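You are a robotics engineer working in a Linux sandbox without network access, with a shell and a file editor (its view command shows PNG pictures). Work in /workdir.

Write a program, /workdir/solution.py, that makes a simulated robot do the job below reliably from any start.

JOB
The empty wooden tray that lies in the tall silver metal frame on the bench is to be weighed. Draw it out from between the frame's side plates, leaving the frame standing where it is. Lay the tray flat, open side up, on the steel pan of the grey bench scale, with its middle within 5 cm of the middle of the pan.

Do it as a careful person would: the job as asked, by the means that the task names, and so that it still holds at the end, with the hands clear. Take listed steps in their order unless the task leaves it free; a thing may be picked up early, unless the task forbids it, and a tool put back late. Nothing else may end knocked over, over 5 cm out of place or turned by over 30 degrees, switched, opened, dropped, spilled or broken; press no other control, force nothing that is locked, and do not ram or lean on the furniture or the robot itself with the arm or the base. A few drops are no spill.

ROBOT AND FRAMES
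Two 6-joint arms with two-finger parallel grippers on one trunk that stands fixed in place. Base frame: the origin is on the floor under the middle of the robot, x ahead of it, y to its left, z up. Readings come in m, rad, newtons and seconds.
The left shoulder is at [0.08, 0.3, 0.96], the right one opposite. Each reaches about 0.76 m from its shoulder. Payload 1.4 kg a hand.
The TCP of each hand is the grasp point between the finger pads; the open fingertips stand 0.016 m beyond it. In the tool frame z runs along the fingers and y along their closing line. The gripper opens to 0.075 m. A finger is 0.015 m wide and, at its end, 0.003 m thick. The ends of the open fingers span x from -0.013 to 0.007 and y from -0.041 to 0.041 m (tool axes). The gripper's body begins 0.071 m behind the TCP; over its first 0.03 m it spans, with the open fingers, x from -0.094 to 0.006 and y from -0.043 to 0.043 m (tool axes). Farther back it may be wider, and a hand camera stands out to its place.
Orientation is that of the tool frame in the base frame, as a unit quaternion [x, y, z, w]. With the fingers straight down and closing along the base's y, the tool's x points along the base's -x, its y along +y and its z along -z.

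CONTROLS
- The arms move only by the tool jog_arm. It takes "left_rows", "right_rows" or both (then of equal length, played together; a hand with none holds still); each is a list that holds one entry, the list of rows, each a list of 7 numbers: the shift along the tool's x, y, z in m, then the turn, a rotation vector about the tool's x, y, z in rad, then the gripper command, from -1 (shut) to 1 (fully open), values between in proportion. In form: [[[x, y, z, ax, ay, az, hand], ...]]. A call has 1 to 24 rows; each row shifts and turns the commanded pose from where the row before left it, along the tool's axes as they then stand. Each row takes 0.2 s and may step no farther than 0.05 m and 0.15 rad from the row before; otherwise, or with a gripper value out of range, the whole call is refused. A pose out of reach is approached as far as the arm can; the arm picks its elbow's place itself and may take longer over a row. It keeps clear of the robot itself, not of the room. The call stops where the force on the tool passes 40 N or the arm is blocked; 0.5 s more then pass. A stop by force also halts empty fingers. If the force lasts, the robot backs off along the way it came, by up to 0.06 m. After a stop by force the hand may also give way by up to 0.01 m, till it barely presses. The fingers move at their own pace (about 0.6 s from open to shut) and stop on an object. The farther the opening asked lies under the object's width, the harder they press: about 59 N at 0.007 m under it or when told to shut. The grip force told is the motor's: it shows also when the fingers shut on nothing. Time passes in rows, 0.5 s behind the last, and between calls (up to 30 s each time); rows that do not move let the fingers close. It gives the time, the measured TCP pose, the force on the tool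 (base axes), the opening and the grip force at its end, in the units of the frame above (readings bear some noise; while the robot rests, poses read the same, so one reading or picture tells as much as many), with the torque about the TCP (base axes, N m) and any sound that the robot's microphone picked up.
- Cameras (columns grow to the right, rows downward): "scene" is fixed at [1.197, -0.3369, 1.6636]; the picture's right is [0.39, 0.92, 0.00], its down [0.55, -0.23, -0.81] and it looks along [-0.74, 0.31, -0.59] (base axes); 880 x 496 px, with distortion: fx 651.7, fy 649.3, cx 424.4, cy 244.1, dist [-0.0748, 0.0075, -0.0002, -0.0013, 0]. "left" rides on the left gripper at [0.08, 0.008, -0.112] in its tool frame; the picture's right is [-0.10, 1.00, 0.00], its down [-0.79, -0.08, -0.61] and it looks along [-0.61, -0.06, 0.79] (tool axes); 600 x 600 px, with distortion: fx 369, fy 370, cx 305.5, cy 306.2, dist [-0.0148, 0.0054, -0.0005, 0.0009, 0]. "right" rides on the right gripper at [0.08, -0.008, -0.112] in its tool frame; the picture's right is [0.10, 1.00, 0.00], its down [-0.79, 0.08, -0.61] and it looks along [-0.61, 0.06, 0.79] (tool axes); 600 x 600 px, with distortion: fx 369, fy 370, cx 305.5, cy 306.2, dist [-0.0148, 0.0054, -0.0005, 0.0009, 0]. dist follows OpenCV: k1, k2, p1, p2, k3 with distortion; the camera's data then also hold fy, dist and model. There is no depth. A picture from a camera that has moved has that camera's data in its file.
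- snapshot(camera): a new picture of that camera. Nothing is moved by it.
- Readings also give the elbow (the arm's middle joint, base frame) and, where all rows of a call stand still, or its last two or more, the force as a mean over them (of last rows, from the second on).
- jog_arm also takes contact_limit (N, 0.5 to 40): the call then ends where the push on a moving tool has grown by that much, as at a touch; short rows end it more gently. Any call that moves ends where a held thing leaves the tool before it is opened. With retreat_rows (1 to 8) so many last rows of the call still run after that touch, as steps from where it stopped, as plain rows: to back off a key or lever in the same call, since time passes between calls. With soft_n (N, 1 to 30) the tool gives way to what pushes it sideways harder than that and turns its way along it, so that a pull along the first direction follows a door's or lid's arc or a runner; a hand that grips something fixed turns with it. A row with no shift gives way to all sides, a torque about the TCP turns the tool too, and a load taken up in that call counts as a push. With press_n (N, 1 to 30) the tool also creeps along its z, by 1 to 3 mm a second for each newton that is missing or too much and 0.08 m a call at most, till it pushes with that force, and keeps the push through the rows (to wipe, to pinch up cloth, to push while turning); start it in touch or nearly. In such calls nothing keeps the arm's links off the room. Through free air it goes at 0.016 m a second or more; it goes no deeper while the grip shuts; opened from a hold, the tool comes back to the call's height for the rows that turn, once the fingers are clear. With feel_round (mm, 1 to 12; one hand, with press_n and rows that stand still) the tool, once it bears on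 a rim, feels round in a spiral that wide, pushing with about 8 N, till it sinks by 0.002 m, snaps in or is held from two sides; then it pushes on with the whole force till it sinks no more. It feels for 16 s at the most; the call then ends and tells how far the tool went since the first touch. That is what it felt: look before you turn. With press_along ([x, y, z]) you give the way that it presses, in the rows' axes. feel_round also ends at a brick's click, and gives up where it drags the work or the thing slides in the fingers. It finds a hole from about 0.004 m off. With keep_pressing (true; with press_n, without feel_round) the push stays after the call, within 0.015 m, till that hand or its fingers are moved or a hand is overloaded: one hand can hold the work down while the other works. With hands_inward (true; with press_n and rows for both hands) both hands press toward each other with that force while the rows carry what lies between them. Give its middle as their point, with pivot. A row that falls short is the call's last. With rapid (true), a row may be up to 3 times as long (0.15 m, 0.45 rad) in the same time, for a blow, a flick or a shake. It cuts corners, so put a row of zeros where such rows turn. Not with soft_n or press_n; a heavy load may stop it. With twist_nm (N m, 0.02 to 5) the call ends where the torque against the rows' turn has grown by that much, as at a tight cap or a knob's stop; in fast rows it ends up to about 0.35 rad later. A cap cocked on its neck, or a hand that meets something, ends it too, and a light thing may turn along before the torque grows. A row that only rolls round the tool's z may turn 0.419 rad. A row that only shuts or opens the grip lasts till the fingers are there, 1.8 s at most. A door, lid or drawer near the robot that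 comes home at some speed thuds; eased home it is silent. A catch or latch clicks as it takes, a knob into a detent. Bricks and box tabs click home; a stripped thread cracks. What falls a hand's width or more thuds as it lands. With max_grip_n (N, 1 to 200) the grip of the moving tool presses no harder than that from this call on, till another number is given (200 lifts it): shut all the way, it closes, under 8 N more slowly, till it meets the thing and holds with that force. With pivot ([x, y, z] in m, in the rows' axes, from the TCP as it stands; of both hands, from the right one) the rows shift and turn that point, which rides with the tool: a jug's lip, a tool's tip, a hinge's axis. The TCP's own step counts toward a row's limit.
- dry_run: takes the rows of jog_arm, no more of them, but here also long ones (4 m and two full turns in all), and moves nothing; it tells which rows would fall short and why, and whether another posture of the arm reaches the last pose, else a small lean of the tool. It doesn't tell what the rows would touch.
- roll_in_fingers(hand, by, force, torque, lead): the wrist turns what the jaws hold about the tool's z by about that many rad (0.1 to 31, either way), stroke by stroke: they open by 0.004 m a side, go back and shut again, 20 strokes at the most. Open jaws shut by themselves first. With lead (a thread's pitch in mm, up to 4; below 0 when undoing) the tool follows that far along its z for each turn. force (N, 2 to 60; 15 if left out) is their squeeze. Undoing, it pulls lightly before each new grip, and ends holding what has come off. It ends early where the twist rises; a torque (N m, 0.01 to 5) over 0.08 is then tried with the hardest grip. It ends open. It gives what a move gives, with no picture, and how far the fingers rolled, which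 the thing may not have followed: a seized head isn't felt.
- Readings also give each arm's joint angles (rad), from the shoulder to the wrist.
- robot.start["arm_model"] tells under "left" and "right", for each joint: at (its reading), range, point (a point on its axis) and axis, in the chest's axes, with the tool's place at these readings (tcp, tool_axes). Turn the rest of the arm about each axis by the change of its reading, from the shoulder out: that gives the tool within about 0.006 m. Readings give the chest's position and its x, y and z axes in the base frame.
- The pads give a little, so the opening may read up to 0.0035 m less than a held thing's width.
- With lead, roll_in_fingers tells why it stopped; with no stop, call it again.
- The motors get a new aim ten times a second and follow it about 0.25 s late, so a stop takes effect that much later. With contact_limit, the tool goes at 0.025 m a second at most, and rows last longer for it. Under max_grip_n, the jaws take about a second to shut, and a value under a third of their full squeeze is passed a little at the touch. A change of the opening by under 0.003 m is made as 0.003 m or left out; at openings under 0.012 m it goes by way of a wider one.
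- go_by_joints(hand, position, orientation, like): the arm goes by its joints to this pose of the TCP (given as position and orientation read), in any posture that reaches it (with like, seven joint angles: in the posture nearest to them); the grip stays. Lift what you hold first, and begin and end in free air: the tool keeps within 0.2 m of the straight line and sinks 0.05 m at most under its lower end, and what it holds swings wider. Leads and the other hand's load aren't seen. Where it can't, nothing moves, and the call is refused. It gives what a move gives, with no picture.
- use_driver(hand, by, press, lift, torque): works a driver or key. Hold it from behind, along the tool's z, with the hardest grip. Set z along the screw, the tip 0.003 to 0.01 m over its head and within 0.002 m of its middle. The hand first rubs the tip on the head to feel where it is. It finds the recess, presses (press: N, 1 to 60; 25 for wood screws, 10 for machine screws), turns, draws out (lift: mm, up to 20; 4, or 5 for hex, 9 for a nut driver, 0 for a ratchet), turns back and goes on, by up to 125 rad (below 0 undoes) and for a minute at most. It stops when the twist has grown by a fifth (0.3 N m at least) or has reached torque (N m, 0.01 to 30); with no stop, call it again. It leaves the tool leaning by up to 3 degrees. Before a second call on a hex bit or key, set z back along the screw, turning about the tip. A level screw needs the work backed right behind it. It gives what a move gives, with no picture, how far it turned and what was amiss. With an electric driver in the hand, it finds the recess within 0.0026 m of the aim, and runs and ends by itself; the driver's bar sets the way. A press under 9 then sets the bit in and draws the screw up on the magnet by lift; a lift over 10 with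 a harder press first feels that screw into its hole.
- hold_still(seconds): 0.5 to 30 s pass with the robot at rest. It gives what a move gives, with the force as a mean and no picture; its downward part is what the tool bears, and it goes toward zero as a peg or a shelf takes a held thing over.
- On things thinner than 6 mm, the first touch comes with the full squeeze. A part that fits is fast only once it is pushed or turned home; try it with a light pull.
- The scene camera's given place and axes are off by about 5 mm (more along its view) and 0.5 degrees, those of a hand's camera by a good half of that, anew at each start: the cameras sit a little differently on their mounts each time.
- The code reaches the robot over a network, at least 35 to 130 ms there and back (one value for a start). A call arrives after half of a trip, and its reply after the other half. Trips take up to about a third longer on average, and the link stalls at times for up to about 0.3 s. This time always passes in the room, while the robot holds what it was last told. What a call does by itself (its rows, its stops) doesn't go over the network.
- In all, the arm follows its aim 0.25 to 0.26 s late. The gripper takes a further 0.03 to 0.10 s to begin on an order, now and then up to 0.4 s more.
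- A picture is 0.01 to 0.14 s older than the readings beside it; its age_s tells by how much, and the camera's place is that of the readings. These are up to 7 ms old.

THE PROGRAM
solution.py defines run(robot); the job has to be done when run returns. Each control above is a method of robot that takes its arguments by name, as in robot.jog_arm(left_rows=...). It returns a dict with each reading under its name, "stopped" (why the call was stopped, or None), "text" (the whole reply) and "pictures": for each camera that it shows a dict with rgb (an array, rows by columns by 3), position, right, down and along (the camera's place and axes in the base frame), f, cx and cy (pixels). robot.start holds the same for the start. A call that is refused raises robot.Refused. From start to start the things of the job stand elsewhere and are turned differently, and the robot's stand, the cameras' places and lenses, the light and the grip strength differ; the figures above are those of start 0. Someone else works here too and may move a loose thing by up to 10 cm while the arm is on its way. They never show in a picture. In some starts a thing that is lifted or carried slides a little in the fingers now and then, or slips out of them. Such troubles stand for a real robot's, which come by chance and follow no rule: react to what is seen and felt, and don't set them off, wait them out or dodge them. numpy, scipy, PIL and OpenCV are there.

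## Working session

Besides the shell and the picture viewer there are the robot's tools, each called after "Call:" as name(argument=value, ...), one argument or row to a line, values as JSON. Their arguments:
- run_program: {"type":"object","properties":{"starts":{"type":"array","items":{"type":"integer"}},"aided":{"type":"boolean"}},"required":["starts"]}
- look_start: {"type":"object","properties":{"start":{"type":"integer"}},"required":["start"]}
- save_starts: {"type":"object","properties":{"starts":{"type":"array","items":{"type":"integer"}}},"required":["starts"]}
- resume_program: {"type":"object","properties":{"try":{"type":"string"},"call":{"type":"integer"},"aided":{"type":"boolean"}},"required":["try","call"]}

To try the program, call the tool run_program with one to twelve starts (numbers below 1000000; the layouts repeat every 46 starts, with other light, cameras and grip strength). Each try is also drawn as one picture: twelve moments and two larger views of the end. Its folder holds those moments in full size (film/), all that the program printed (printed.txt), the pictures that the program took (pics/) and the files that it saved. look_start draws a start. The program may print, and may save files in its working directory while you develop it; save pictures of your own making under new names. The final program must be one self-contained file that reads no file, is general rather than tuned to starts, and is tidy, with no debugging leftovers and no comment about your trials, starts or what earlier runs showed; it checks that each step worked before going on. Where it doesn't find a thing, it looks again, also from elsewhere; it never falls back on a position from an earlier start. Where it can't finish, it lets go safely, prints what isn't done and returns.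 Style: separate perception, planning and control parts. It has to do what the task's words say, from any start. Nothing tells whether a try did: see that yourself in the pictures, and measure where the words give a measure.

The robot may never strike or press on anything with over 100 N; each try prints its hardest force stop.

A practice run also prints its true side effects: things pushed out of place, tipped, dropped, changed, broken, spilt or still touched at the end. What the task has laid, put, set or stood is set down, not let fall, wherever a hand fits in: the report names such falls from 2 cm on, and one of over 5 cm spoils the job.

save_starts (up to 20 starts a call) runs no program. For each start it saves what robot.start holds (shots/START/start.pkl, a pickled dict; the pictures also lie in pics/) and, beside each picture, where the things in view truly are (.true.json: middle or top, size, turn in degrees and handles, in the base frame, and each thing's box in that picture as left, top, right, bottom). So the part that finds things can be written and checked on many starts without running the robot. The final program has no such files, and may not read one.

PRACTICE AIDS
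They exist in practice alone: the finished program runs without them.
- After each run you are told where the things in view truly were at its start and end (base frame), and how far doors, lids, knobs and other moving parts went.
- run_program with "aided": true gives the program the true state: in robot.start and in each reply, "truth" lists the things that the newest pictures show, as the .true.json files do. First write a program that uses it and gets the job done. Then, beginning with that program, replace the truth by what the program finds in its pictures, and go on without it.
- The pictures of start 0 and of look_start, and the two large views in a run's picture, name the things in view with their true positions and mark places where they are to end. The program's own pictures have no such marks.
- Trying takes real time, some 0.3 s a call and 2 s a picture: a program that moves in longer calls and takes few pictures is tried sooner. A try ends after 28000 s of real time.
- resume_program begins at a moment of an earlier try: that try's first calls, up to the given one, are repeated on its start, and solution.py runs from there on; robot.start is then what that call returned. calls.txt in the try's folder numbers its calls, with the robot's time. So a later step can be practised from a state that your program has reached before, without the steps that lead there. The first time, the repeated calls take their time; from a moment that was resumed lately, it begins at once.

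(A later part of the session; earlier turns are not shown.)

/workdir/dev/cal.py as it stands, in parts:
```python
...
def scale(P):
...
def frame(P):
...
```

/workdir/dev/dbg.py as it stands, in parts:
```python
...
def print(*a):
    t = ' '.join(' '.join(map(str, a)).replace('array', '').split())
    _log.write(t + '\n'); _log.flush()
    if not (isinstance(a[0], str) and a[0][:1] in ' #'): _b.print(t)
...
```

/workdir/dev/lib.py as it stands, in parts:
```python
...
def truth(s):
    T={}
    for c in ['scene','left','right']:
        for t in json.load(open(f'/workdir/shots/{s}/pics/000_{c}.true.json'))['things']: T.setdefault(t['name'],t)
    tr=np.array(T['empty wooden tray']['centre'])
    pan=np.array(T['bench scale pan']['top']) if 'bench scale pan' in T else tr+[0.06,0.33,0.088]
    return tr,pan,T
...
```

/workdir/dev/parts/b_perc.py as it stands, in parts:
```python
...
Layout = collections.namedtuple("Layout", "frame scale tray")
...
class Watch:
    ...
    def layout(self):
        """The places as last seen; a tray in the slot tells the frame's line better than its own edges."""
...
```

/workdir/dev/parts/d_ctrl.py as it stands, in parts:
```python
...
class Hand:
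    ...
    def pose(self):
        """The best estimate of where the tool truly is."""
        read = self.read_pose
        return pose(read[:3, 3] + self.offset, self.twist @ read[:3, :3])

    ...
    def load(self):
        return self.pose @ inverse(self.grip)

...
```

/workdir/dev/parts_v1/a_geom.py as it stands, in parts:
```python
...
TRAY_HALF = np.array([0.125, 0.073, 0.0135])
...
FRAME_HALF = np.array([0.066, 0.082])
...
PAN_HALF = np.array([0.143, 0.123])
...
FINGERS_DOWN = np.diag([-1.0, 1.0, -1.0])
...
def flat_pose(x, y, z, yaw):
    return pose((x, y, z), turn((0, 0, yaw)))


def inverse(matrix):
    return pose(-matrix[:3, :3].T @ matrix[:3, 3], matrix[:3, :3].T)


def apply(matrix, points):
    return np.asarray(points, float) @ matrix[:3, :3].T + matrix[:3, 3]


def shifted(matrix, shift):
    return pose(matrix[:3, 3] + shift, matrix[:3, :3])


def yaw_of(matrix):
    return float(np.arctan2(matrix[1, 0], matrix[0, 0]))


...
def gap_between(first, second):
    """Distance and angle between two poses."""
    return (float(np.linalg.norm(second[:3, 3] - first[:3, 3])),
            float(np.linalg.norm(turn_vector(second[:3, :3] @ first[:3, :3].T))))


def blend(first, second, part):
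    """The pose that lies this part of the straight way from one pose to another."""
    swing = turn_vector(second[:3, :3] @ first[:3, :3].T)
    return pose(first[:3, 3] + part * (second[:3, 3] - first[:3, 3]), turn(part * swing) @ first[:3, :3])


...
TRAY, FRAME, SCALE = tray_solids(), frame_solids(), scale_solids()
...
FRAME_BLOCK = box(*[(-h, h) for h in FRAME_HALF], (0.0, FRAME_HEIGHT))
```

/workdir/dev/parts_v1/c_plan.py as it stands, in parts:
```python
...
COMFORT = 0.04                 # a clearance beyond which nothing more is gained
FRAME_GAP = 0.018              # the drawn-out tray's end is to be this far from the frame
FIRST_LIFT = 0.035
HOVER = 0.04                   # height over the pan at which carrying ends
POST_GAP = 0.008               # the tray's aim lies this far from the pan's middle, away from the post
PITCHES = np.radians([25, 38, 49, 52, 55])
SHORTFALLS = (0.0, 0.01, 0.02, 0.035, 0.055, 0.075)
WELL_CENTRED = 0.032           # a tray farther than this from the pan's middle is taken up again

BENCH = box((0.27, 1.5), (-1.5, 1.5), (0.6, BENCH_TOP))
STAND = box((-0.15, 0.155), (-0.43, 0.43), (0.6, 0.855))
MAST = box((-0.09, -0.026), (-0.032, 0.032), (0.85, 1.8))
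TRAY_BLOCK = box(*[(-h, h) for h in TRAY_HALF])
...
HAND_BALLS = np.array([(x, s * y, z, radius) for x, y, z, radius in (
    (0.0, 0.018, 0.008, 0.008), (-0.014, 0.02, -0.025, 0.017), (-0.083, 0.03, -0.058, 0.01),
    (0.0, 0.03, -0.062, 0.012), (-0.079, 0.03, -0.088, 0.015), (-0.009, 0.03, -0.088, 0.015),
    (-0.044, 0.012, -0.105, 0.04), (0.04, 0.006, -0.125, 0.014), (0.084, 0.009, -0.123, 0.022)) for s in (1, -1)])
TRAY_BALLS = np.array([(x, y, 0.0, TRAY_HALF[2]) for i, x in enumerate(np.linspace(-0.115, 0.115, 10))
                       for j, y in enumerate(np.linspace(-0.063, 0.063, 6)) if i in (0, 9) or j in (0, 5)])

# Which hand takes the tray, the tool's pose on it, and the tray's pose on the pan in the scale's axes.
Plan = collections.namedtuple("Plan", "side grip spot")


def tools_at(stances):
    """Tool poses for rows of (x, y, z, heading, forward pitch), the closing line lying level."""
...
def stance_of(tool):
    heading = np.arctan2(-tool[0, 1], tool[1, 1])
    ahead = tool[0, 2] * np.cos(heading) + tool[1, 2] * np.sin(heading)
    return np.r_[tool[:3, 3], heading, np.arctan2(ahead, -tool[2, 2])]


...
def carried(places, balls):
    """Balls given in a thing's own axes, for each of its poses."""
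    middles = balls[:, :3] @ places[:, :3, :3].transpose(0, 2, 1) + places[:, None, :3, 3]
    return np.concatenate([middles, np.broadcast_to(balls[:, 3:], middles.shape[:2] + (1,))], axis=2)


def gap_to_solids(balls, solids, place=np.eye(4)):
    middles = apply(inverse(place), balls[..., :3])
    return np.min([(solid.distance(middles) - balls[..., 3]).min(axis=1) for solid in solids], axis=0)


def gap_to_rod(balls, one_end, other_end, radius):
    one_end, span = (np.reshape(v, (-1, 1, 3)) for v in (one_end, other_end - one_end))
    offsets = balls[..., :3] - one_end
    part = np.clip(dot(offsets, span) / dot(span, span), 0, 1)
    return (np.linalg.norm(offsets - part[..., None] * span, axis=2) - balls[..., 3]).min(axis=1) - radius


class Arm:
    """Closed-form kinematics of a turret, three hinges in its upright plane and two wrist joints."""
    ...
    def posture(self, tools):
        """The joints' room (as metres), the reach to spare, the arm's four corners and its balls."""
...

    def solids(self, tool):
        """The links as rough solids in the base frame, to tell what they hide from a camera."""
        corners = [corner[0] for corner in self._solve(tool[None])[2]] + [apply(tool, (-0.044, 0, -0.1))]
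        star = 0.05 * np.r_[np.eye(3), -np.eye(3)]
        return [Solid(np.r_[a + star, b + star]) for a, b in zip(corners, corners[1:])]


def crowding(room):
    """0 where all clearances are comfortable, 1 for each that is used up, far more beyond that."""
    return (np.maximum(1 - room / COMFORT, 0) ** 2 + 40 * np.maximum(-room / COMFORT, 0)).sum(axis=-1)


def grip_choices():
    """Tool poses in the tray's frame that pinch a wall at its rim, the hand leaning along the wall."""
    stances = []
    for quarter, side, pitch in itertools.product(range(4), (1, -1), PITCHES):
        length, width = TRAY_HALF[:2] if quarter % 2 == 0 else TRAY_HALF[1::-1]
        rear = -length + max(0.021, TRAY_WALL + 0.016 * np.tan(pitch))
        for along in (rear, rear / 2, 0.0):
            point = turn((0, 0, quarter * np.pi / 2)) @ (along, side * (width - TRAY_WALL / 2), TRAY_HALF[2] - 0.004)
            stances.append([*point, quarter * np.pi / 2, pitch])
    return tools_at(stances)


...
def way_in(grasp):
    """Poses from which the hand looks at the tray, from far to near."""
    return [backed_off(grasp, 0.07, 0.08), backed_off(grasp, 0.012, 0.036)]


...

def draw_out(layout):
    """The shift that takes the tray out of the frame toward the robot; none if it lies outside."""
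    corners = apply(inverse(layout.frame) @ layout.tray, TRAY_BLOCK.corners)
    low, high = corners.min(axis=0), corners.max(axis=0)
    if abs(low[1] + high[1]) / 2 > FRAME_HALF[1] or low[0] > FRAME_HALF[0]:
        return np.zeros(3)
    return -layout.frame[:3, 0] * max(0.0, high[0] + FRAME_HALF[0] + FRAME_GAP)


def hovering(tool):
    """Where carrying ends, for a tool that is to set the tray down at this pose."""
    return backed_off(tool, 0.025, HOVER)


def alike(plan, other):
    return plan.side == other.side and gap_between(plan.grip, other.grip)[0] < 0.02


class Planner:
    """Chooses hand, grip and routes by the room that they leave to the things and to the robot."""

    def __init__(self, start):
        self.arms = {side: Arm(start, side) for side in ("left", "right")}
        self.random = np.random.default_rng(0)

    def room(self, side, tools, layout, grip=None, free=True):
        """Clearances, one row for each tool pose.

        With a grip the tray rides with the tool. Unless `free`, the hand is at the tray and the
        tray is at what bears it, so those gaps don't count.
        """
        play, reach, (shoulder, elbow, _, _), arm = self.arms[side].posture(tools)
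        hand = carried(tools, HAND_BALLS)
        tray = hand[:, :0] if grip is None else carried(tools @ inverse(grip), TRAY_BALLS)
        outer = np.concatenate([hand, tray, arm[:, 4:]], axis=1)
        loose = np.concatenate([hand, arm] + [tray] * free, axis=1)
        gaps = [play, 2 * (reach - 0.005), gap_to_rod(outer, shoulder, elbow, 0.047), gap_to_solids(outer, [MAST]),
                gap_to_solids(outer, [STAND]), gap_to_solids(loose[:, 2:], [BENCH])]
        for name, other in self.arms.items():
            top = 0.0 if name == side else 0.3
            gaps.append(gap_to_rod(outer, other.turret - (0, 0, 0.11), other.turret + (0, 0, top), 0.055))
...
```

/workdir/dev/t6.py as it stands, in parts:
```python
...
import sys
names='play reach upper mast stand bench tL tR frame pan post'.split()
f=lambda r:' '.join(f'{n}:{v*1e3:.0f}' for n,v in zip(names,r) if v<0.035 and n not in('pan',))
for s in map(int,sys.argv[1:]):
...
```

```bash
cd /workdir/dev; cp -r parts parts_v2; python3 - <<'E'
s=open('parts/c_plan.py').read()
s=s.replace('''FIRST_LIFT = 0.035
''','''HALF_DRAWN = 0.11              # this far out of the frame's middle the tray still lies safely on the bench
FIRST_LIFT = 0.035
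''')
s=s.replace('''SHORTFALLS = (0.0, 0.01, 0.02, 0.035, 0.055, 0.075)
''','''SHORTFALLS = (0.01, 0.02, 0.04, 0.06, 0.08, 0.1, 0.12)
PAN_MARGIN = 0.04              # the tray's middle is never set down nearer to the pan's edge
''')
s=s.replace('''# Which hand takes the tray, the tool's pose on it, and the tray's pose on the pan in the scale's axes.
Plan = collections.namedtuple("Plan", "side grip spot")
''','''# The tools' poses on the tray by side, in the order of taking it, and its pose on the pan in the scale's axes.
Plan = collections.namedtuple("Plan", "grips spot")
''')
i=s.index('def draw_out(layout):')
s=s[:i]+'''def draw_out(layout):
    """The tray's poses when half drawn and when wholly out toward the robot; None if it lies outside."""
    in_frame = inverse(layout.frame) @ layout.tray
    corners = apply(in_frame, TRAY_BLOCK.corners)
    if abs(in_frame[1, 3]) > FRAME_HALF[1] or np.abs(in_frame[0, 3]) > np.ptp(corners[:, 0]) / 2 + FRAME_HALF[0]:
        return None
    lengths = max(0.0, in_frame[0, 3] + HALF_DRAWN), corners[:, 0].max() + FRAME_HALF[0] + FRAME_GAP
    return [shifted(layout.tray, -layout.frame[:3, 0] * length) for length in lengths]


def pickup_way(layout):
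    """The tray's poses where each hand takes it, where it comes free, and where carrying begins."""
    half, out = draw_out(layout) or (layout.tray, layout.tray)
    return [layout.tray, half, out, shifted(out, (0, 0, FIRST_LIFT))]


def hovering(tray):
    """Where carrying ends, for a tray that is to be set down at this pose."""
    toward_robot = -tray[:2, 3] / np.linalg.norm(tray[:2, 3])
    return shifted(tray, (*0.02 * toward_robot, HOVER))


def subdivided(poses, parts):
    return np.array([blend(a, b, k / parts) for a, b in zip(poses, poses[1:]) for k in range(parts)] + [poses[-1]])


def alike(plan, other):
    return list(plan.grips) == list(other.grips) and all(
        gap_between(grip, other.grips[side])[0] < 0.02 for side, grip in plan.grips.items())


def best_route(start, goal, room_at, pitch_scatter):
    """A short and roomy way between two tool poses: its poses, its cost and its least clearance."""
    ends, random = np.array([stance_of(start), stance_of(goal)]), np.random.default_rng(0)
    weights = np.array([1, 1, 1, 0.15, 0.03 / pitch_scatter])
    scatter = np.array([0.09, 0.09, 0.05, 0.5, pitch_scatter])
    knots, steps = np.linspace(0, 1, 5), np.linspace(0, 1, 33)
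    between = np.array([np.interp(steps, knots, unit) for unit in np.eye(5)]).T
    bends = np.sin(np.pi * np.outer(knots, [1, 2, 3])) / [1, 2, 3]

    def judged(routes):
        stances = between @ routes
        room = room_at(tools_at(stances)).reshape(len(routes), len(steps), -1)
        lengths = np.linalg.norm(np.diff(stances, axis=1) * weights, axis=2)
        crowded = crowding(room)
        costs = (lengths * (1 + 2 * (crowded[:, 1:] + crowded[:, :-1]))).sum(axis=1)
        return costs + 0.05 * crowded[:, 1:-1].max(axis=1), room[:, 1:-1].min(axis=(1, 2))

    best = (ends[0] + np.outer(knots, ends[1] - ends[0]))[None]
    costs, least = judged(best)
    for size in np.geomspace(1.0, 0.08, 12) if least[0] < COMFORT else ():
        changes = bends @ random.normal(size=(60, 3, 5)) * scatter * size
        tried = best[random.integers(len(best), size=len(changes))] + changes
        best, costs, least = (np.concatenate(pair) for pair in zip((best, costs, least), (tried, *judged(tried))))
        best, costs, least = (values[np.argsort(costs)[:5]] for values in (best, costs, least))
    return Route(list(tools_at(best[0, 1:-1])) + [goal], float(costs[0]), float(least[0]))


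class Planner:
    """Chooses hands, grips and routes by the room that they leave to the things and to the robot."""

    def __init__(self, start):
        self.arms = {side: Arm(start, side) for side in ("left", "right")}

    def arm_room(self, side, tools, layout, grip=None, free=True):
        """One arm's clearances, a row for each tool pose.

        With a grip the tray rides with the tool. Unless `free`, the hand is at the tray and the
        tray is at what bears it, so those gaps don't count.
        """
        play, reach, (shoulder, elbow, _, _), arm = self.arms[side].posture(tools)
        hand = carried(tools, HAND_BALLS)
        tray = hand[:, :0] if grip is None else carried(tools @ inverse(grip), TRAY_BALLS)
        outer = np.concatenate([hand, tray, arm[:, 4:]], axis=1)
        loose = np.concatenate([hand, arm] + [tray] * free, axis=1)
        gaps = [play, 2 * (reach - 0.005), gap_to_rod(outer, shoulder, elbow, 0.047), gap_to_solids(outer, [MAST]),
                gap_to_solids(outer, [STAND]), gap_to_solids(loose[:, 2:], [BENCH])]
        for name, other in self.arms.items():
            top = 0.0 if name == side else 0.15
            gaps.append(gap_to_rod(outer, other.turret - (0, 0, 0.11), other.turret + (0, 0, top), 0.055))
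        if layout.frame is not None:
            gaps.append(gap_to_solids(loose, [FRAME_BLOCK], layout.frame))
        if layout.scale is not None:
            gaps.append(gap_to_solids(loose, SCALE[:2], layout.scale))
            gaps.append(gap_to_solids(np.concatenate([loose, tray], axis=1), SCALE[2:], layout.scale))
        if layout.tray is not None and grip is None and free:
            gaps.append(gap_to_solids(loose, [TRAY_BLOCK], layout.tray))
        return np.stack(gaps, axis=1)

    def apart(self, tools):
        """The gap between the two arms, for each side's tool poses."""
        one, other = (self.arms[side].outline(poses) for side, poses in tools.items())
        distances = np.linalg.norm(one[:, :, None, :3] - other[:, None, :, :3], axis=3)
        return (distances - one[:, :, None, 3] - other[:, None, :, 3]).min(axis=(1, 2))

    def empty_route(self, side, tools, goal, layout):
        """The way of an empty hand, from where both tools are, while the other arm holds still."""
        def room_at(poses):
            both = {name: poses if name == side else tool[None] for name, tool in tools.items()}
            return np.column_stack([self.arm_room(side, poses, layout), self.apart(both)])

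        return best_route(tools[side], goal, room_at, 0.25)

    def laden_room(self, grips, trays, layout, free=True):
        tools = {side: trays @ grip for side, grip in grips.items()}
        gaps = [self.arm_room(side, tools[side], layout, grip, free) for side, grip in grips.items()]
        return np.column_stack(gaps + [self.apart(tools)] * (len(grips) - 1) if len(grips) == 2 else gaps)

    def laden_route(self, grips, start, goal, layout):
        """The way of the held tray."""
        down = pose(rotation=FINGERS_DOWN)
        route = best_route(start @ down, goal @ down, lambda poses: self.laden_room(grips, poses @ down, layout), 0.04)
        return route._replace(poses=[place @ down for place in route.poses])

    def pickup_cost(self, side, grip, way, layout):
        """The cost of taking the tray at the first pose of a way and going with it to the last."""
        if (way[0] @ grip)[2, 2] > -0.3:
            return np.inf
        room = np.r_[self.arm_room(side, np.array(way_in(way[0] @ grip)), layout, free=False),
                     self.arm_room(side, way @ grip, layout, grip, free=False)]
        return price(room.min(axis=0))

    def spots(self, layout):
        """Poses of the tray on the pan (scale's axes) and their costs: best central, square and little turned."""
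        aims = [np.array([-POST_GAP, 0.0])]
        for arm, short in itertools.product(self.arms.values(), SHORTFALLS):
            toward_arm = apply(inverse(layout.scale), arm.turret)[:2]
            aim = aims[0] + short * toward_arm / np.linalg.norm(toward_arm)
            aims.append(np.clip(aim, PAN_MARGIN - PAN_HALF, PAN_HALF - PAN_MARGIN))
        xs, ys, yaws = np.array([(*aim, yaw) for aim in aims for yaw in np.radians(np.arange(-180, 180, 10))]).T
        spots = np.array([flat_pose(x, y, TRAY_HALF[2], yaw) for x, y, yaw in zip(xs, ys, yaws)])
        turned = np.abs((yaws + yaw_of(layout.scale) - yaw_of(layout.tray) + np.pi) % (2 * np.pi) - np.pi)
        off_centre = np.hypot(xs, ys)
        beside_frame = gap_to_solids(carried(layout.scale @ spots, TRAY_BALLS), [FRAME_BLOCK], layout.frame)
        return spots, (price(beside_frame[:, None]) + 0.3 * np.abs(np.sin(2 * yaws)) + 0.2 * np.abs(np.sin(yaws))
                       + 0.2 * turned + 20 * off_centre + 0.6 * (off_centre > WELL_CENTRED - 0.005))

    def setdown_costs(self, grips, trays, layout):
        """The cost of hovering over each of these poses of the tray and of setting it down there."""
        both = np.array([(tray, hovering(tray)) for tray in trays]).reshape(-1, 4, 4)
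        return price(self.laden_room(grips, both, layout, free=False).reshape(len(trays), 2, -1).min(axis=1))

    def best_spot(self, grips, layout):
        spots, costs = self.spots(layout)
        costs = costs + self.setdown_costs(grips, layout.scale @ spots, layout)
        return spots[costs.argmin()] if np.isfinite(costs.min()) else None

    def holds(self, way, layout, trays):
        """Each grip with which a hand can go this way with the tray and then set it on the pan."""
        for side, grip in itertools.product(self.arms, grip_choices()):
            cost = self.pickup_cost(side, grip, way, layout)
            if np.isfinite(cost):
                at_spots = self.setdown_costs({side: grip}, trays, layout)
                if np.isfinite(at_spots).any():
                    yield Hold(side, grip, cost, at_spots)

    def one_handed(self, layout):
        spots, costs = self.spots(layout)
        for hold in self.holds(subdivided(pickup_way(layout), 3), layout, layout.scale @ spots):
            total = costs + hold.at_spots + hold.cost + 5 * np.linalg.norm(hold.grip[:2, 3])
            yield total.min(), Plan({hold.side: hold.grip}, spots[total.argmin()])

    def two_handed(self, layout):
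        """Plans in which one hand draws the tray half out and the other then joins in."""
        spots, costs = self.spots(layout)
        trays, way = layout.scale @ spots, pickup_way(layout)
        shared = subdivided(way[1:], 3)
        firsts, seconds = self.holds(subdivided(way, 3), layout, trays), self.holds(shared, layout, trays)
        for first, second in itertools.product(firsts, seconds):
            total = costs + first.at_spots + second.at_spots
            likely = np.argsort(total)[:min(40, np.isfinite(total).sum())]
            if first.side == second.side or len(likely) == 0:
                continue
            grips = {first.side: first.grip, second.side: second.grip}
            joining = self.apart({first.side: (shared[0] @ first.grip)[None],
                                  second.side: np.array(way_in(shared[0] @ second.grip))})
            gaps = self.apart({side: np.r_[shared, trays[likely]] @ grip for side, grip in grips.items()})
            total = (total[likely] + price(gaps[len(shared):, None]) + first.cost + second.cost
                     + price(np.array([joining.min(), gaps[:len(shared)].min()]))
                     + 5 * np.linalg.norm((first.grip + second.grip)[:2, 3] / 2))
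            yield total.min(), Plan(grips, spots[likely[total.argmin()]])

    def choose(self, layout, shunned=()):
        """The best plan to bring the tray to the pan, or None; plans like the shunned ones come last.

        A tray that comes out of the frame passes over the floor, so both hands carry it if they can.
        """
        start = pickup_way(layout)[-1]
        for kind in [self.two_handed] * (draw_out(layout) is not None) + [self.one_handed]:
            options = [(cost + 0.5 * sum(alike(plan, old) for old in shunned), plan) for cost, plan in kind(layout)]
            tried, routed = [], []
            for cost, plan in sorted(options, key=lambda option: option[0]):
                if not np.isfinite(cost) or len(routed) == 3 or len(tried) == 8:
                    break
                if not any(alike(plan, other) for other in tried):
                    tried.append(plan)
                    route = self.laden_route(plan.grips, start, hovering(layout.scale @ plan.spot), layout)
                    print("   option", round(cost, 2), round(route.cost, 2), round(route.least, 3), [(side, stance_of(grip).round(2)) for side, grip in plan.grips.items()], plan.spot[:2, 3].round(3), round(yaw_of(plan.spot), 2))  # DEBUG
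                    routed += [(cost + route.cost, plan)] * (route.least > -0.003)
            if routed:
                return min(routed, key=lambda option: option[0])[1]
        return None
'''
s=s.replace('''Plan = collections.namedtuple("Plan", "grips spot")
''','''Plan = collections.namedtuple("Plan", "grips spot")
# One hand's grip, with the costs of taking the tray by it and of setting it down at each spot.
Hold = collections.namedtuple("Hold", "side grip cost at_spots")
Route = collections.namedtuple("Route", "poses cost least")
''')
s=s.replace('''    def solids(self, tool):''','''    def outline(self, tools):
        """Balls round the hand and the whole arm, with the margin that the robot keeps at its wrists."""
        _, _, (shoulder, elbow, _, _), arm = self.posture(tools)
        arm[:, 4:, 3] += 0.011
        upper = np.c_[(shoulder + elbow) / 2, np.full(len(tools), 0.05)]
        return np.concatenate([carried(tools, HAND_BALLS), arm, upper[:, None]], axis=1)

    def solids(self, tool):''')
s=s.replace('''def grip_choices():''','''def price(room):
    """The crowding, or infinity where something would touch."""
    return np.where(room.min(axis=-1) > -0.003, crowding(room), np.inf)


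def grip_choices():''')
s=s.replace("return np.column_stack(gaps + [self.apart(tools)] * (len(grips) - 1) if len(grips) == 2 else gaps)","return np.column_stack(gaps + [self.apart(tools)] if len(grips) == 2 else gaps)")
open('parts/c_plan.py','w').write(s)
E
cat > t5.py <<'E'
from vis import *
import sys,builtins
names='play reach upper mast stand bench tL tR frame pan post'.split()
verbose='-v' in sys.argv; args=[a for a in sys.argv[1:] if a!='-v']
import vis
if not verbose: vis.print=lambda *a:None
for s in (map(int,args) if args else range(34)):
    tr,pan,_=L.truth(s); P=Planner(L.load(s))
    lay=Layout(pose([*tr[:2],.88]),pose(pan),pose(tr+[0,0,.0005]))
    t0=time.time(); pl=P.choose(lay); dt=time.time()-t0
    if pl is None: print(s,tr,'NONE'); continue
    nm=[side[0]+'.'+n for side in pl.grips for n in names]+['apart']
    way=pickup_way(lay)
    r1=P.laden_room(pl.grips,subdivided(way[1:],4),lay,False).min(0)
    down=lay.scale@pl.spot; goal=hovering(down)
    R=P.laden_route(pl.grips,way[-1],goal,lay)
    r2=P.laden_room(pl.grips,np.array([goal,down]),lay,False).min(0)
    f=lambda r:' '.join(f'{n}:{v*1e3:.0f}' for n,v in zip(nm,r) if v<0.022 and n[2:] not in('bench',))
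    r3=P.laden_room(pl.grips,subdivided([way[-1]]+R.poses,8),lay).min(0)
    print(s,tr[:2],*[f"{side[0]}({g[0]*100:.0f},{g[1]*100:.0f} h{np.degrees(g[3]):.0f} p{np.degrees(g[4]):.0f})" for side,G in pl.grips.items() for g in [stance_of(G)]],'yaw',round(np.degrees(yaw_of(pl.spot))),(pl.spot[:2,3]*1e3).round(),'| pull',f(r1),'| set',f(r2),'| route %.2f'%R.cost,f(r3),'%.0fs'%dt,flush=True)
E
export OMP_NUM_THREADS=1 OPENBLAS_NUM_THREADS=1; timeout 550 python3 t5.py -v 2 19 23
```

```text
   option 4.64 0.67 0.022 [('left', array([-0.1 ,  0.07,  0.01, -0.  ,  0.86])), ('right', array([-0.12, -0.05,  0.01,  1.57,  0.86]))] [-0.086 -0.083] 0.0
   option 4.81 0.59 0.022 [('right', array([-0.12, -0.05,  0.01,  1.57,  0.86])), ('left', array([-0.1 ,  0.07,  0.01, -0.  ,  0.44]))] [-0.086 -0.083] 0.0
   option 4.85 0.72 0.02 [('right', array([-0.1 , -0.07,  0.01, -0.  ,  0.86])), ('left', array([-0.12,  0.05,  0.01, -1.57,  0.66]))] [-0.073 -0.076] 0.35
2 [ 0.518 -0.03 ] l(-10,7 h-0 p49) r(-12,-5 h90 p49) yaw 0 [-86. -83.] | pull  | set  | route 0.67 l.frame:14 r.frame:14 16s
   option 2.02 0.85 0.017 [('left', array([-0.1 , -0.07,  0.01, -0.  ,  0.86]))] [-0.008  0.   ] 0.0
   option 2.89 1.73 0.008 [('left', array([-0.1 ,  0.07,  0.01, -0.  ,  0.86]))] [-0.008  0.   ] 0.0
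   option 5.36 1.17 0.008 [('left', array([-0.12,  0.02,  0.01, -1.57,  0.91]))] [-0.008  0.   ] 1.57
19 [0.494 0.12 ] l(-10,-7 h-0 p49) yaw 0 [-8.  0.] | pull  | set l.pan:10 | route 0.85 l.play:22 l.frame:14 9s
   option 3.25 0.64 0.021 [('right', array([-0.1 , -0.07,  0.01, -0.  ,  0.96]))] [-0.017 -0.005] 0.17
   option 3.71 0.63 0.021 [('right', array([-0.1 ,  0.07,  0.01, -0.  ,  0.96]))] [-0.017 -0.005] 0.7
23 [ 0.68  -0.276] r(-10,-7 h-0 p55) yaw 10 [-17.  -5.] | pull  | set r.reach:10 r.pan:10 | route 0.64 r.reach:10 r.frame:14 5s
```

```bash
cd /workdir/dev; export OMP_NUM_THREADS=1 OPENBLAS_NUM_THREADS=1; (timeout 560 python3 t5.py 0 1 3 4 5 6 7 8 9 10 11 12 > o1.txt &  timeout 560 python3 t5.py 13 15 16 18 20 22 24 26 28 30 31 32 > o2.txt; wait); cat o1.txt o2.txt
```

```text
0 [0.507 0.07 ] r(-10,-7 h-0 p55) l(-5,7 h-0 p25) yaw 30 [-78. -83.] | pull  | set r.reach:-2 r.frame:1 l.pan:8 | route 0.92 r.reach:-2 r.frame:4 l.frame:14 14s
1 [ 0.63  -0.241] r(-10,-7 h-0 p52) l(-12,5 h-90 p49) yaw 20 [-17.  -5.] | pull  | set r.pan:10 l.pan:10 | route 0.86 r.upper:20 r.frame:14 l.frame:14 12s
3 [0.481 0.02 ] r(-12,-5 h90 p52) l(-10,7 h-0 p25) yaw 0 [-79. -83.] | pull  | set  | route 0.85 r.frame:14 l.play:20 l.upper:18 l.frame:14 15s
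4 [0.517 0.07 ] l(-10,-7 h-0 p49) yaw 0 [-8.  0.] | pull  | set l.pan:10 | route 0.71 l.mast:22 l.frame:14 9s
5 [ 0.58  -0.275] r(-10,7 h-0 p52) yaw 20 [-8.  0.] | pull r.upper:19 | set r.pan:10 | route 0.64 r.upper:19 r.frame:14 4s
6 [0.498 0.02 ] l(-10,7 h-0 p49) r(-12,-5 h90 p52) yaw 0 [-81. -83.] | pull  | set r.reach:22 | route 0.74 l.frame:14 r.reach:22 r.frame:14 15s
7 [ 0.614 -0.13 ] r(-10,-7 h-0 p49) l(-12,5 h-90 p38) yaw 10 [-86. -63.] | pull  | set r.pan:20 | route 0.68 r.frame:14 l.frame:14 14s
8 [ 0.555 -0.18 ] l(-10,7 h-0 p49) r(0,-7 h-0 p49) yaw 0 [-86. -63.] | pull  | set r.pan:10 | route 0.61 l.frame:14 r.frame:14 13s
9 [ 0.675 -0.13 ] r(-10,-7 h-0 p52) l(-12,5 h-90 p49) yaw 10 [-103.  -71.] | pull  | set  | route 0.52 r.frame:14 l.frame:14 14s
10 [ 0.46 -0.08] r(-10,-7 h-0 p52) l(-12,5 h-90 p38) yaw 20 [-14.  -8.] | pull  | set r.pan:10 l.pan:9 | route 0.91 r.frame:14 l.mast:18 l.frame:15 15s
11 [ 0.479 -0.13 ] r(-10,-7 h-0 p49) l(-5,7 h-0 p25) yaw 10 [-8.  0.] | pull r.upper:4 r.tR:11 | set r.pan:10 l.pan:8 | route 0.88 r.upper:13 r.tR:22 r.frame:14 l.frame:14 14s
12 [ 0.587 -0.13 ] r(-10,-7 h-0 p55) l(-5,7 h-0 p38) yaw 20 [-23. -13.] | pull  | set r.reach:16 r.pan:10 l.pan:9 | route 0.73 r.reach:16 r.frame:14 l.frame:14 14s
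13 [0.518 0.02 ] l(-10,7 h-0 p49) r(-12,-5 h90 p55) yaw 0 [-83. -83.] | pull  | set r.reach:22 | route 0.76 l.frame:14 r.reach:22 r.frame:14 14s
15 [ 0.605 -0.18 ] r(-10,-7 h-0 p55) l(0,7 h-0 p49) yaw 10 [-24. -12.] | pull r.upper:11 r.tR:22 | set r.pan:10 l.pan:10 | route 0.85 r.upper:11 r.tR:22 r.frame:14 l.frame:14 13s
16 [ 0.63  -0.034] r(-10,-7 h-0 p55) l(-12,5 h-90 p38) yaw 20 [-95. -82.] | pull  | set r.reach:18 | route 0.67 r.reach:18 r.frame:14 l.frame:14 15s
18 [ 0.546 -0.03 ] l(-10,7 h-0 p49) r(-12,-5 h90 p52) yaw 0 [-89. -83.] | pull  | set  | route 0.55 l.frame:14 r.frame:14 15s
20 [ 0.537 -0.03 ] l(-10,7 h-0 p49) r(-12,-5 h90 p49) yaw 0 [-88. -83.] | pull  | set  | route 0.55 l.frame:14 r.frame:14 15s
22 [ 0.521 -0.08 ] r(-10,-7 h-0 p55) l(-5,7 h-0 p25) yaw 20 [-22. -15.] | pull  | set r.pan:10 l.pan:8 | route 0.67 r.frame:14 l.frame:14 15s
24 [ 0.665 -0.18 ] r(-10,-7 h-0 p49) l(-12,5 h-90 p49) yaw 10 [-91. -56.] | pull  | set  | route 0.57 r.frame:14 l.frame:14 12s
26 [ 0.463 -0.08 ] r(-10,-7 h-0 p52) l(-12,5 h-90 p49) yaw 20 [-14.  -8.] | pull  | set r.pan:10 l.pan:10 | route 0.82 r.frame:14 l.frame:15 15s
28 [ 0.624 -0.13 ] r(-10,-7 h-0 p49) l(-12,5 h-90 p38) yaw 10 [-86. -63.] | pull  | set r.pan:20 | route 0.70 r.frame:14 l.frame:14 14s
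30 [ 0.467 -0.23 ] l(-10,7 h-0 p52) yaw 0 [-8.  0.] | pull l.tR:11 | set l.pan:10 | route 0.95 l.tR:10 l.frame:14 8s
31 [ 0.544 -0.13 ] r(-10,-7 h-0 p52) l(-5,7 h-0 p25) yaw 20 [-15.  -7.] | pull r.upper:7 r.tR:17 | set r.pan:10 l.pan:8 | route 0.77 r.upper:7 r.tR:17 r.frame:14 l.frame:14 15s
32 [ 0.658 -0.03 ] l(-10,7 h-0 p49) yaw 0 [-8.  0.] | pull  | set l.pan:10 | route 0.62 l.frame:14 10s
```

```bash
cd /workdir/dev; export OMP_NUM_THREADS=1 OPENBLAS_NUM_THREADS=1; cat > t10.py <<'E'
from vis import *
import sys
names='play reach upper mast stand bench tL tR frame pan post'.split()
for s in map(int,sys.argv[1:]):
    tr,pan,_=L.truth(s); P=Planner(L.load(s))
    lay=Layout(pose([*tr[:2],.88]),pose(pan),pose(tr+[0,0,.0005]))
    if s==int(sys.argv[1]): print(P.arms['left'].lengths,P.arms['left'].wrist)
    way=pickup_way(lay); print('start',s,tr[:2])
    for k,nm in enumerate(('in','half','out')):
        W=subdivided(way[k:],3)
        for side in P.arms:
            ok=[(float(P.pickup_cost(side,g,W,lay)),stance_of(g)) for g in grip_choices()]
            ok=sorted([o for o in ok if np.isfinite(o[0])],key=lambda o:o[0]); seen={}
            for c,g in ok: seen.setdefault(f"{g[0]*100:.0f},{g[1]*100:.0f}h{np.degrees(g[3]):.0f}",f"p{np.degrees(g[4]):.0f}:{c:.1f}")
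            print(' ',nm,side,' '.join(a+b for a,b in list(seen.items())[:9]))
E
python3 t10.py 5 23 30 11
```

```text
[0.02   0.264  0.2522 0.074 ] [-0.044   0.     -0.1663]
start 5 [ 0.58  -0.275]
  in left 
  in right -10,7h-0p49:1.0
  half left -12,5h-90p49:0.3 -12,2h-90p49:0.3 -12,0h-90p52:0.5
  half right -5,7h-0p38:0.0 -5,-7h-0p25:0.0 -10,7h-0p25:0.0 0,7h-0p49:0.4 0,-7h-0p49:0.4 -12,0h90p25:0.5 -12,-3h90p25:0.9 -10,-7h-0p25:1.4
  out left -12,5h-90p38:0.0 -12,3h-90p38:0.0 -12,2h-90p49:0.2 -12,0h-90p49:0.2
  out right -5,7h-0p25:0.0 0,7h-0p25:0.0 0,-7h-0p25:0.0 -10,7h-0p25:0.0 -5,-7h-0p25:0.1 -10,-7h-0p25:1.4 -12,0h90p25:3.4
start 23 [ 0.68  -0.276]
  in left 
  in right -10,7h-0p49:0.6 -10,-7h-0p49:0.6
  half left 
  half right -10,7h-0p25:0.0 -10,-7h-0p25:0.0 -5,7h-0p38:0.0 -5,-7h-0p38:0.0 0,7h-0p49:0.4 0,-7h-0p49:0.4
  out left -12,5h-90p49:0.2 -12,2h-90p49:0.4 -12,0h-90p55:0.8
  out right -10,7h-0p25:0.0 -5,7h-0p25:0.0 0,7h-0p25:0.0 -10,-7h-0p25:0.0 -5,-7h-0p25:0.0 0,-7h-0p25:0.0 -12,0h90p25:0.5 -12,-3h90p25:0.9
start 30 [ 0.467 -0.23 ]
  in left -10,7h-0p52:1.0 -12,3h-90p38:2.1 -12,0h-90p49:2.4 -12,2h-90p49:2.4
  in right -10,7h-0p52:0.9
  half left -12,5h-90p25:0.5 -5,7h-0p52:0.5 -12,3h-90p38:0.5 0,7h-0p55:0.6 -12,2h-90p49:0.7 -12,0h-90p49:0.8 -10,7h-0p55:1.0
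  half right -10,7h-0p49:0.6 -5,7h-0p55:0.7 0,7h-0p55:0.9
  out left -12,2h-90p52:0.5 -12,5h-90p55:0.5 -12,0h-90p55:0.5 -12,3h-90p38:0.5 0,7h-0p55:1.0
  out right 0,7h-0p55:0.8 -5,7h-0p25:0.8 -10,7h-0p25:1.4
start 11 [ 0.479 -0.13 ]
  in left -10,7h-0p49:0.8 -12,0h-90p55:2.9 -12,2h-90p55:3.5
  in right -10,7h-0p49:0.8 -10,-7h-0p49:2.0 -12,-5h90p49:5.7
  half left -10,7h-0p25:0.1 -12,5h-90p25:0.1 -12,3h-90p25:0.1 -12,0h-90p25:0.1 -5,7h-0p38:0.1 0,7h-0p55:0.2 -12,2h-90p49:0.3
  half right -10,7h-0p25:0.1 -5,7h-0p38:0.1 0,7h-0p55:0.2 0,-7h-0p55:0.5 -5,-7h-0p25:0.7 -10,-7h-0p25:0.9 -12,0h90p25:1.1 -12,-5h90p25:1.7 -12,-3h90p25:1.7
  out left -12,5h-90p25:0.1 -12,3h-90p25:0.1 -12,0h-90p25:0.1 -12,2h-90p49:0.1 0,7h-0p25:0.1 -5,7h-0p25:0.2
  out right 0,7h-0p25:0.1 0,-7h-0p25:0.1 -5,7h-0p25:0.2 -5,-7h-0p25:0.7 -12,0h90p25:1.1 -12,-3h90p25:1.9 -12,-5h90p25:3.9
```

```bash
cd /workdir/runs; grep -h -o -E "o [0-9.]+ [0-9]+ [a-z].*" */dbg.txt | sort | uniq -c | sort -rn | head; for r in 013_start2 013_start4 013_start5; do echo == $r; grep -n -A16 -m1 "o 0.003[0-9] [45][0-9]" $r/dbg.txt | cut -c1-200; done
```

```text
      1 o 0.0 44 stopped in row 5 (left hand): the held thing left the tool; the commanded pose is now the measured one ['heard: thud']
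      1 o 0.0 41 stopped in row 4 (left hand): the held thing left the tool; the commanded pose is now the measured one ['heard: thud']
== 013_start2
40:#24 t=46.7 l4 [ 0.425 0.05 0.896 -0.01 0.79 ] F [ 1 -2 2] o 0.0035 58
41-#25 t=48.2 l4 [ 0.4 0.05 0.897 -0.009 0.793] F [ 5 -3 0] o 0.0035 58
42-#26 snap scene tray [0.494, -0.029, 0.898] -89.0 0
43-frame moved [-0. -0.]
44-#27 t=50.8 l5 [ 0.35 0.049 0.899 -0.011 0.789] F [ 2 0 -2] o 0.0035 58
45-#28 t=52.4 l5 [ 0.306 0.053 0.9 -0.009 0.791] F [ 2 -2 -1] o 0.0035 58
46-#29 snap scene tray [0.399, -0.029, 0.898] -90.0 0
47-frame moved [-0.4 -0.6]
48-#30 t=55.0 l5 [ 0.261 0.051 0.901 -0.01 0.798] F [ 2 -3 0] o 0.0035 58
49-#31 t=56.7 l5 [ 0.215 0.047 0.899 -0.009 0.781] F [ 1 0 -1] o 0.0 44 stopped in row 5 (left hand): the held thing left the tool; the commanded pose is now the measured one ['heard: thud']
50-#32 t=58.3 l4 [ 0.216 0.047 0.898 -0.008 0.781] F [ 0 0 -1] o 0.034 0
51-#33 t=59.7 l4 [ 0.212 0.05 0.928 -0.012 0.778] F [ 1 0 -3] o 0.034 0
52-#34 t=60.6 l1 [ 0.212 0.048 0.934 -0.004 0.78 ] F [ 0 -5 0] o 0.034 0
53-#35 t=62.5 l6 [ 0.164 0.047 0.961 -0.009 0.778] F [ 2 4 -1] o 0.034 0
54-route 0.024 [([0.221, 0.139, 0.975, 0.184, 0.763]), ([0.234, 0.294, 1.029, 0.47 , 0.507]), ([0.244, 0.435, 1.056, 0.644, 0.52 ]), ([0.246, 0.522, 1.07 , 0.873, 0.436])]
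55-#36 t=64.2 l4 [0.226 0.141 0.97 0.175 0.725] F [-2 -4 3] o 0.034 0
56-#37 t=66.1 l6 [0.238 0.3 1.017 0.462 0.465] F [-2 -1 -3] o 0.034 0
== 013_start4
40:#24 t=43.8 l4 [ 0.424 0.006 0.899 -0.007 0.8 ] F [-1 1 1] o 0.0036 53
41-#25 t=45.2 l4 [ 0.4 0.002 0.898 -0.009 0.806] F [ 4 -3 1] o 0.0036 53
42-#26 snap scene tray [0.494, 0.072, 0.898] -90.0 1
43-frame moved [ 0.2 -0.7]
44-#27 t=47.8 l6 [ 0.347 0.006 0.899 -0.01 0.795] F [ 4 -4 -1] o 0.0036 53
45-#28 t=49.4 l5 [ 0.303 0.006 0.9 -0.01 0.786] F [ 2 -4 -2] o 0.0036 53
46-#29 snap scene tray [0.399, 0.074, 0.898] -90.0 0
47-frame moved [0. 0.5]
48-#30 t=51.8 l5 [ 0.257 0.007 0.901 -0.004 0.784] F [ 2 -3 -1] o 0.0036 53
49-#31 t=53.4 l5 [ 0.211 0.005 0.899 -0.007 0.786] F [ 2 -1 -2] o 0.0036 52
50-#32 snap scene tray [0.309, 0.07, 0.895] -91.0 2
51-frame moved [0.1 1. ]
52-#33 t=55.0 l1 [ 0.212 0.006 0.899 -0.007 0.791] F [ 1 -3 -2] o 0.0036 53
53-#34 t=55.8 l1 [ 0.213 0.006 0.9 -0.006 0.793] F [ 0 -5 -3] o 0.0036 53
54-#35 t=57.5 l4 [ 0.217 0.008 0.932 -0.005 0.825] F [0 0 0] o 0.0 41 stopped in row 4 (left hand): the held thing left the tool; the commanded pose is now the measured one ['heard: thud']
55-#36 t=59.0 l4 [ 0.218 0.008 0.932 -0.005 0.825] F [0 0 1] o 0.0341 0
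56-#37 t=60.4 l4 [ 0.214 0.009 0.961 -0.007 0.821] F [ 0 0 -2] o 0.0341 0
== 013_start5
40:#24 t=45.0 r4 [ 0.491 -0.206 0.894 -0.09 0.876] F [1 0 1] o 0.0036 58
41-#25 t=46.4 r4 [ 0.466 -0.205 0.894 -0.089 0.881] F [5 0 1] o 0.0036 59
42-#26 snap scene tray [0.555, -0.276, 0.898] -91.0 0
43-frame moved [ 0.1 -0.3]
44-#27 t=49.1 r5 [ 0.415 -0.205 0.896 -0.088 0.872] F [ 5 1 -2] o 0.0036 59
45-#28 t=50.7 r5 [ 0.371 -0.204 0.898 -0.087 0.868] F [2 1 0] o 0.0043 1
46-#29 snap scene tray [0.459, -0.274, 0.896] -91.0 1
47-frame moved [ 0.3 -0.3]
48-#30 t=53.5 r5 [ 0.328 -0.203 0.898 -0.082 0.872] F [6 1 1] o 0.0036 59
49-#31 t=55.1 r5 [ 0.285 -0.203 0.899 -0.094 0.881] F [ 3 -2 0] o 0.0036 59
50-#32 snap scene tray [0.371, -0.27, 0.895] -91.0 1
51-frame moved [-0.2 0.1]
52-#33 t=57.0 r1 [ 0.284 -0.203 0.899 -0.092 0.885] F [0 0 1] o 0.0036 59
53-#34 t=58.4 r4 [ 0.272 -0.207 0.917 -0.097 0.828] F [ 0 0 -5] o 0.0036 59
54-#35 t=59.6 r3 [ 0.28 -0.203 0.931 -0.087 0.871] F [ 1 -2 -3] o 0.0035 60
55-#36 snap right tray [0.364, -0.269, 0.913] -91.0 4
56-sight 0.9 119 (([-98.2, 70.2, 18. ]), ([ -0.4, -54.9, -0.2]))
```

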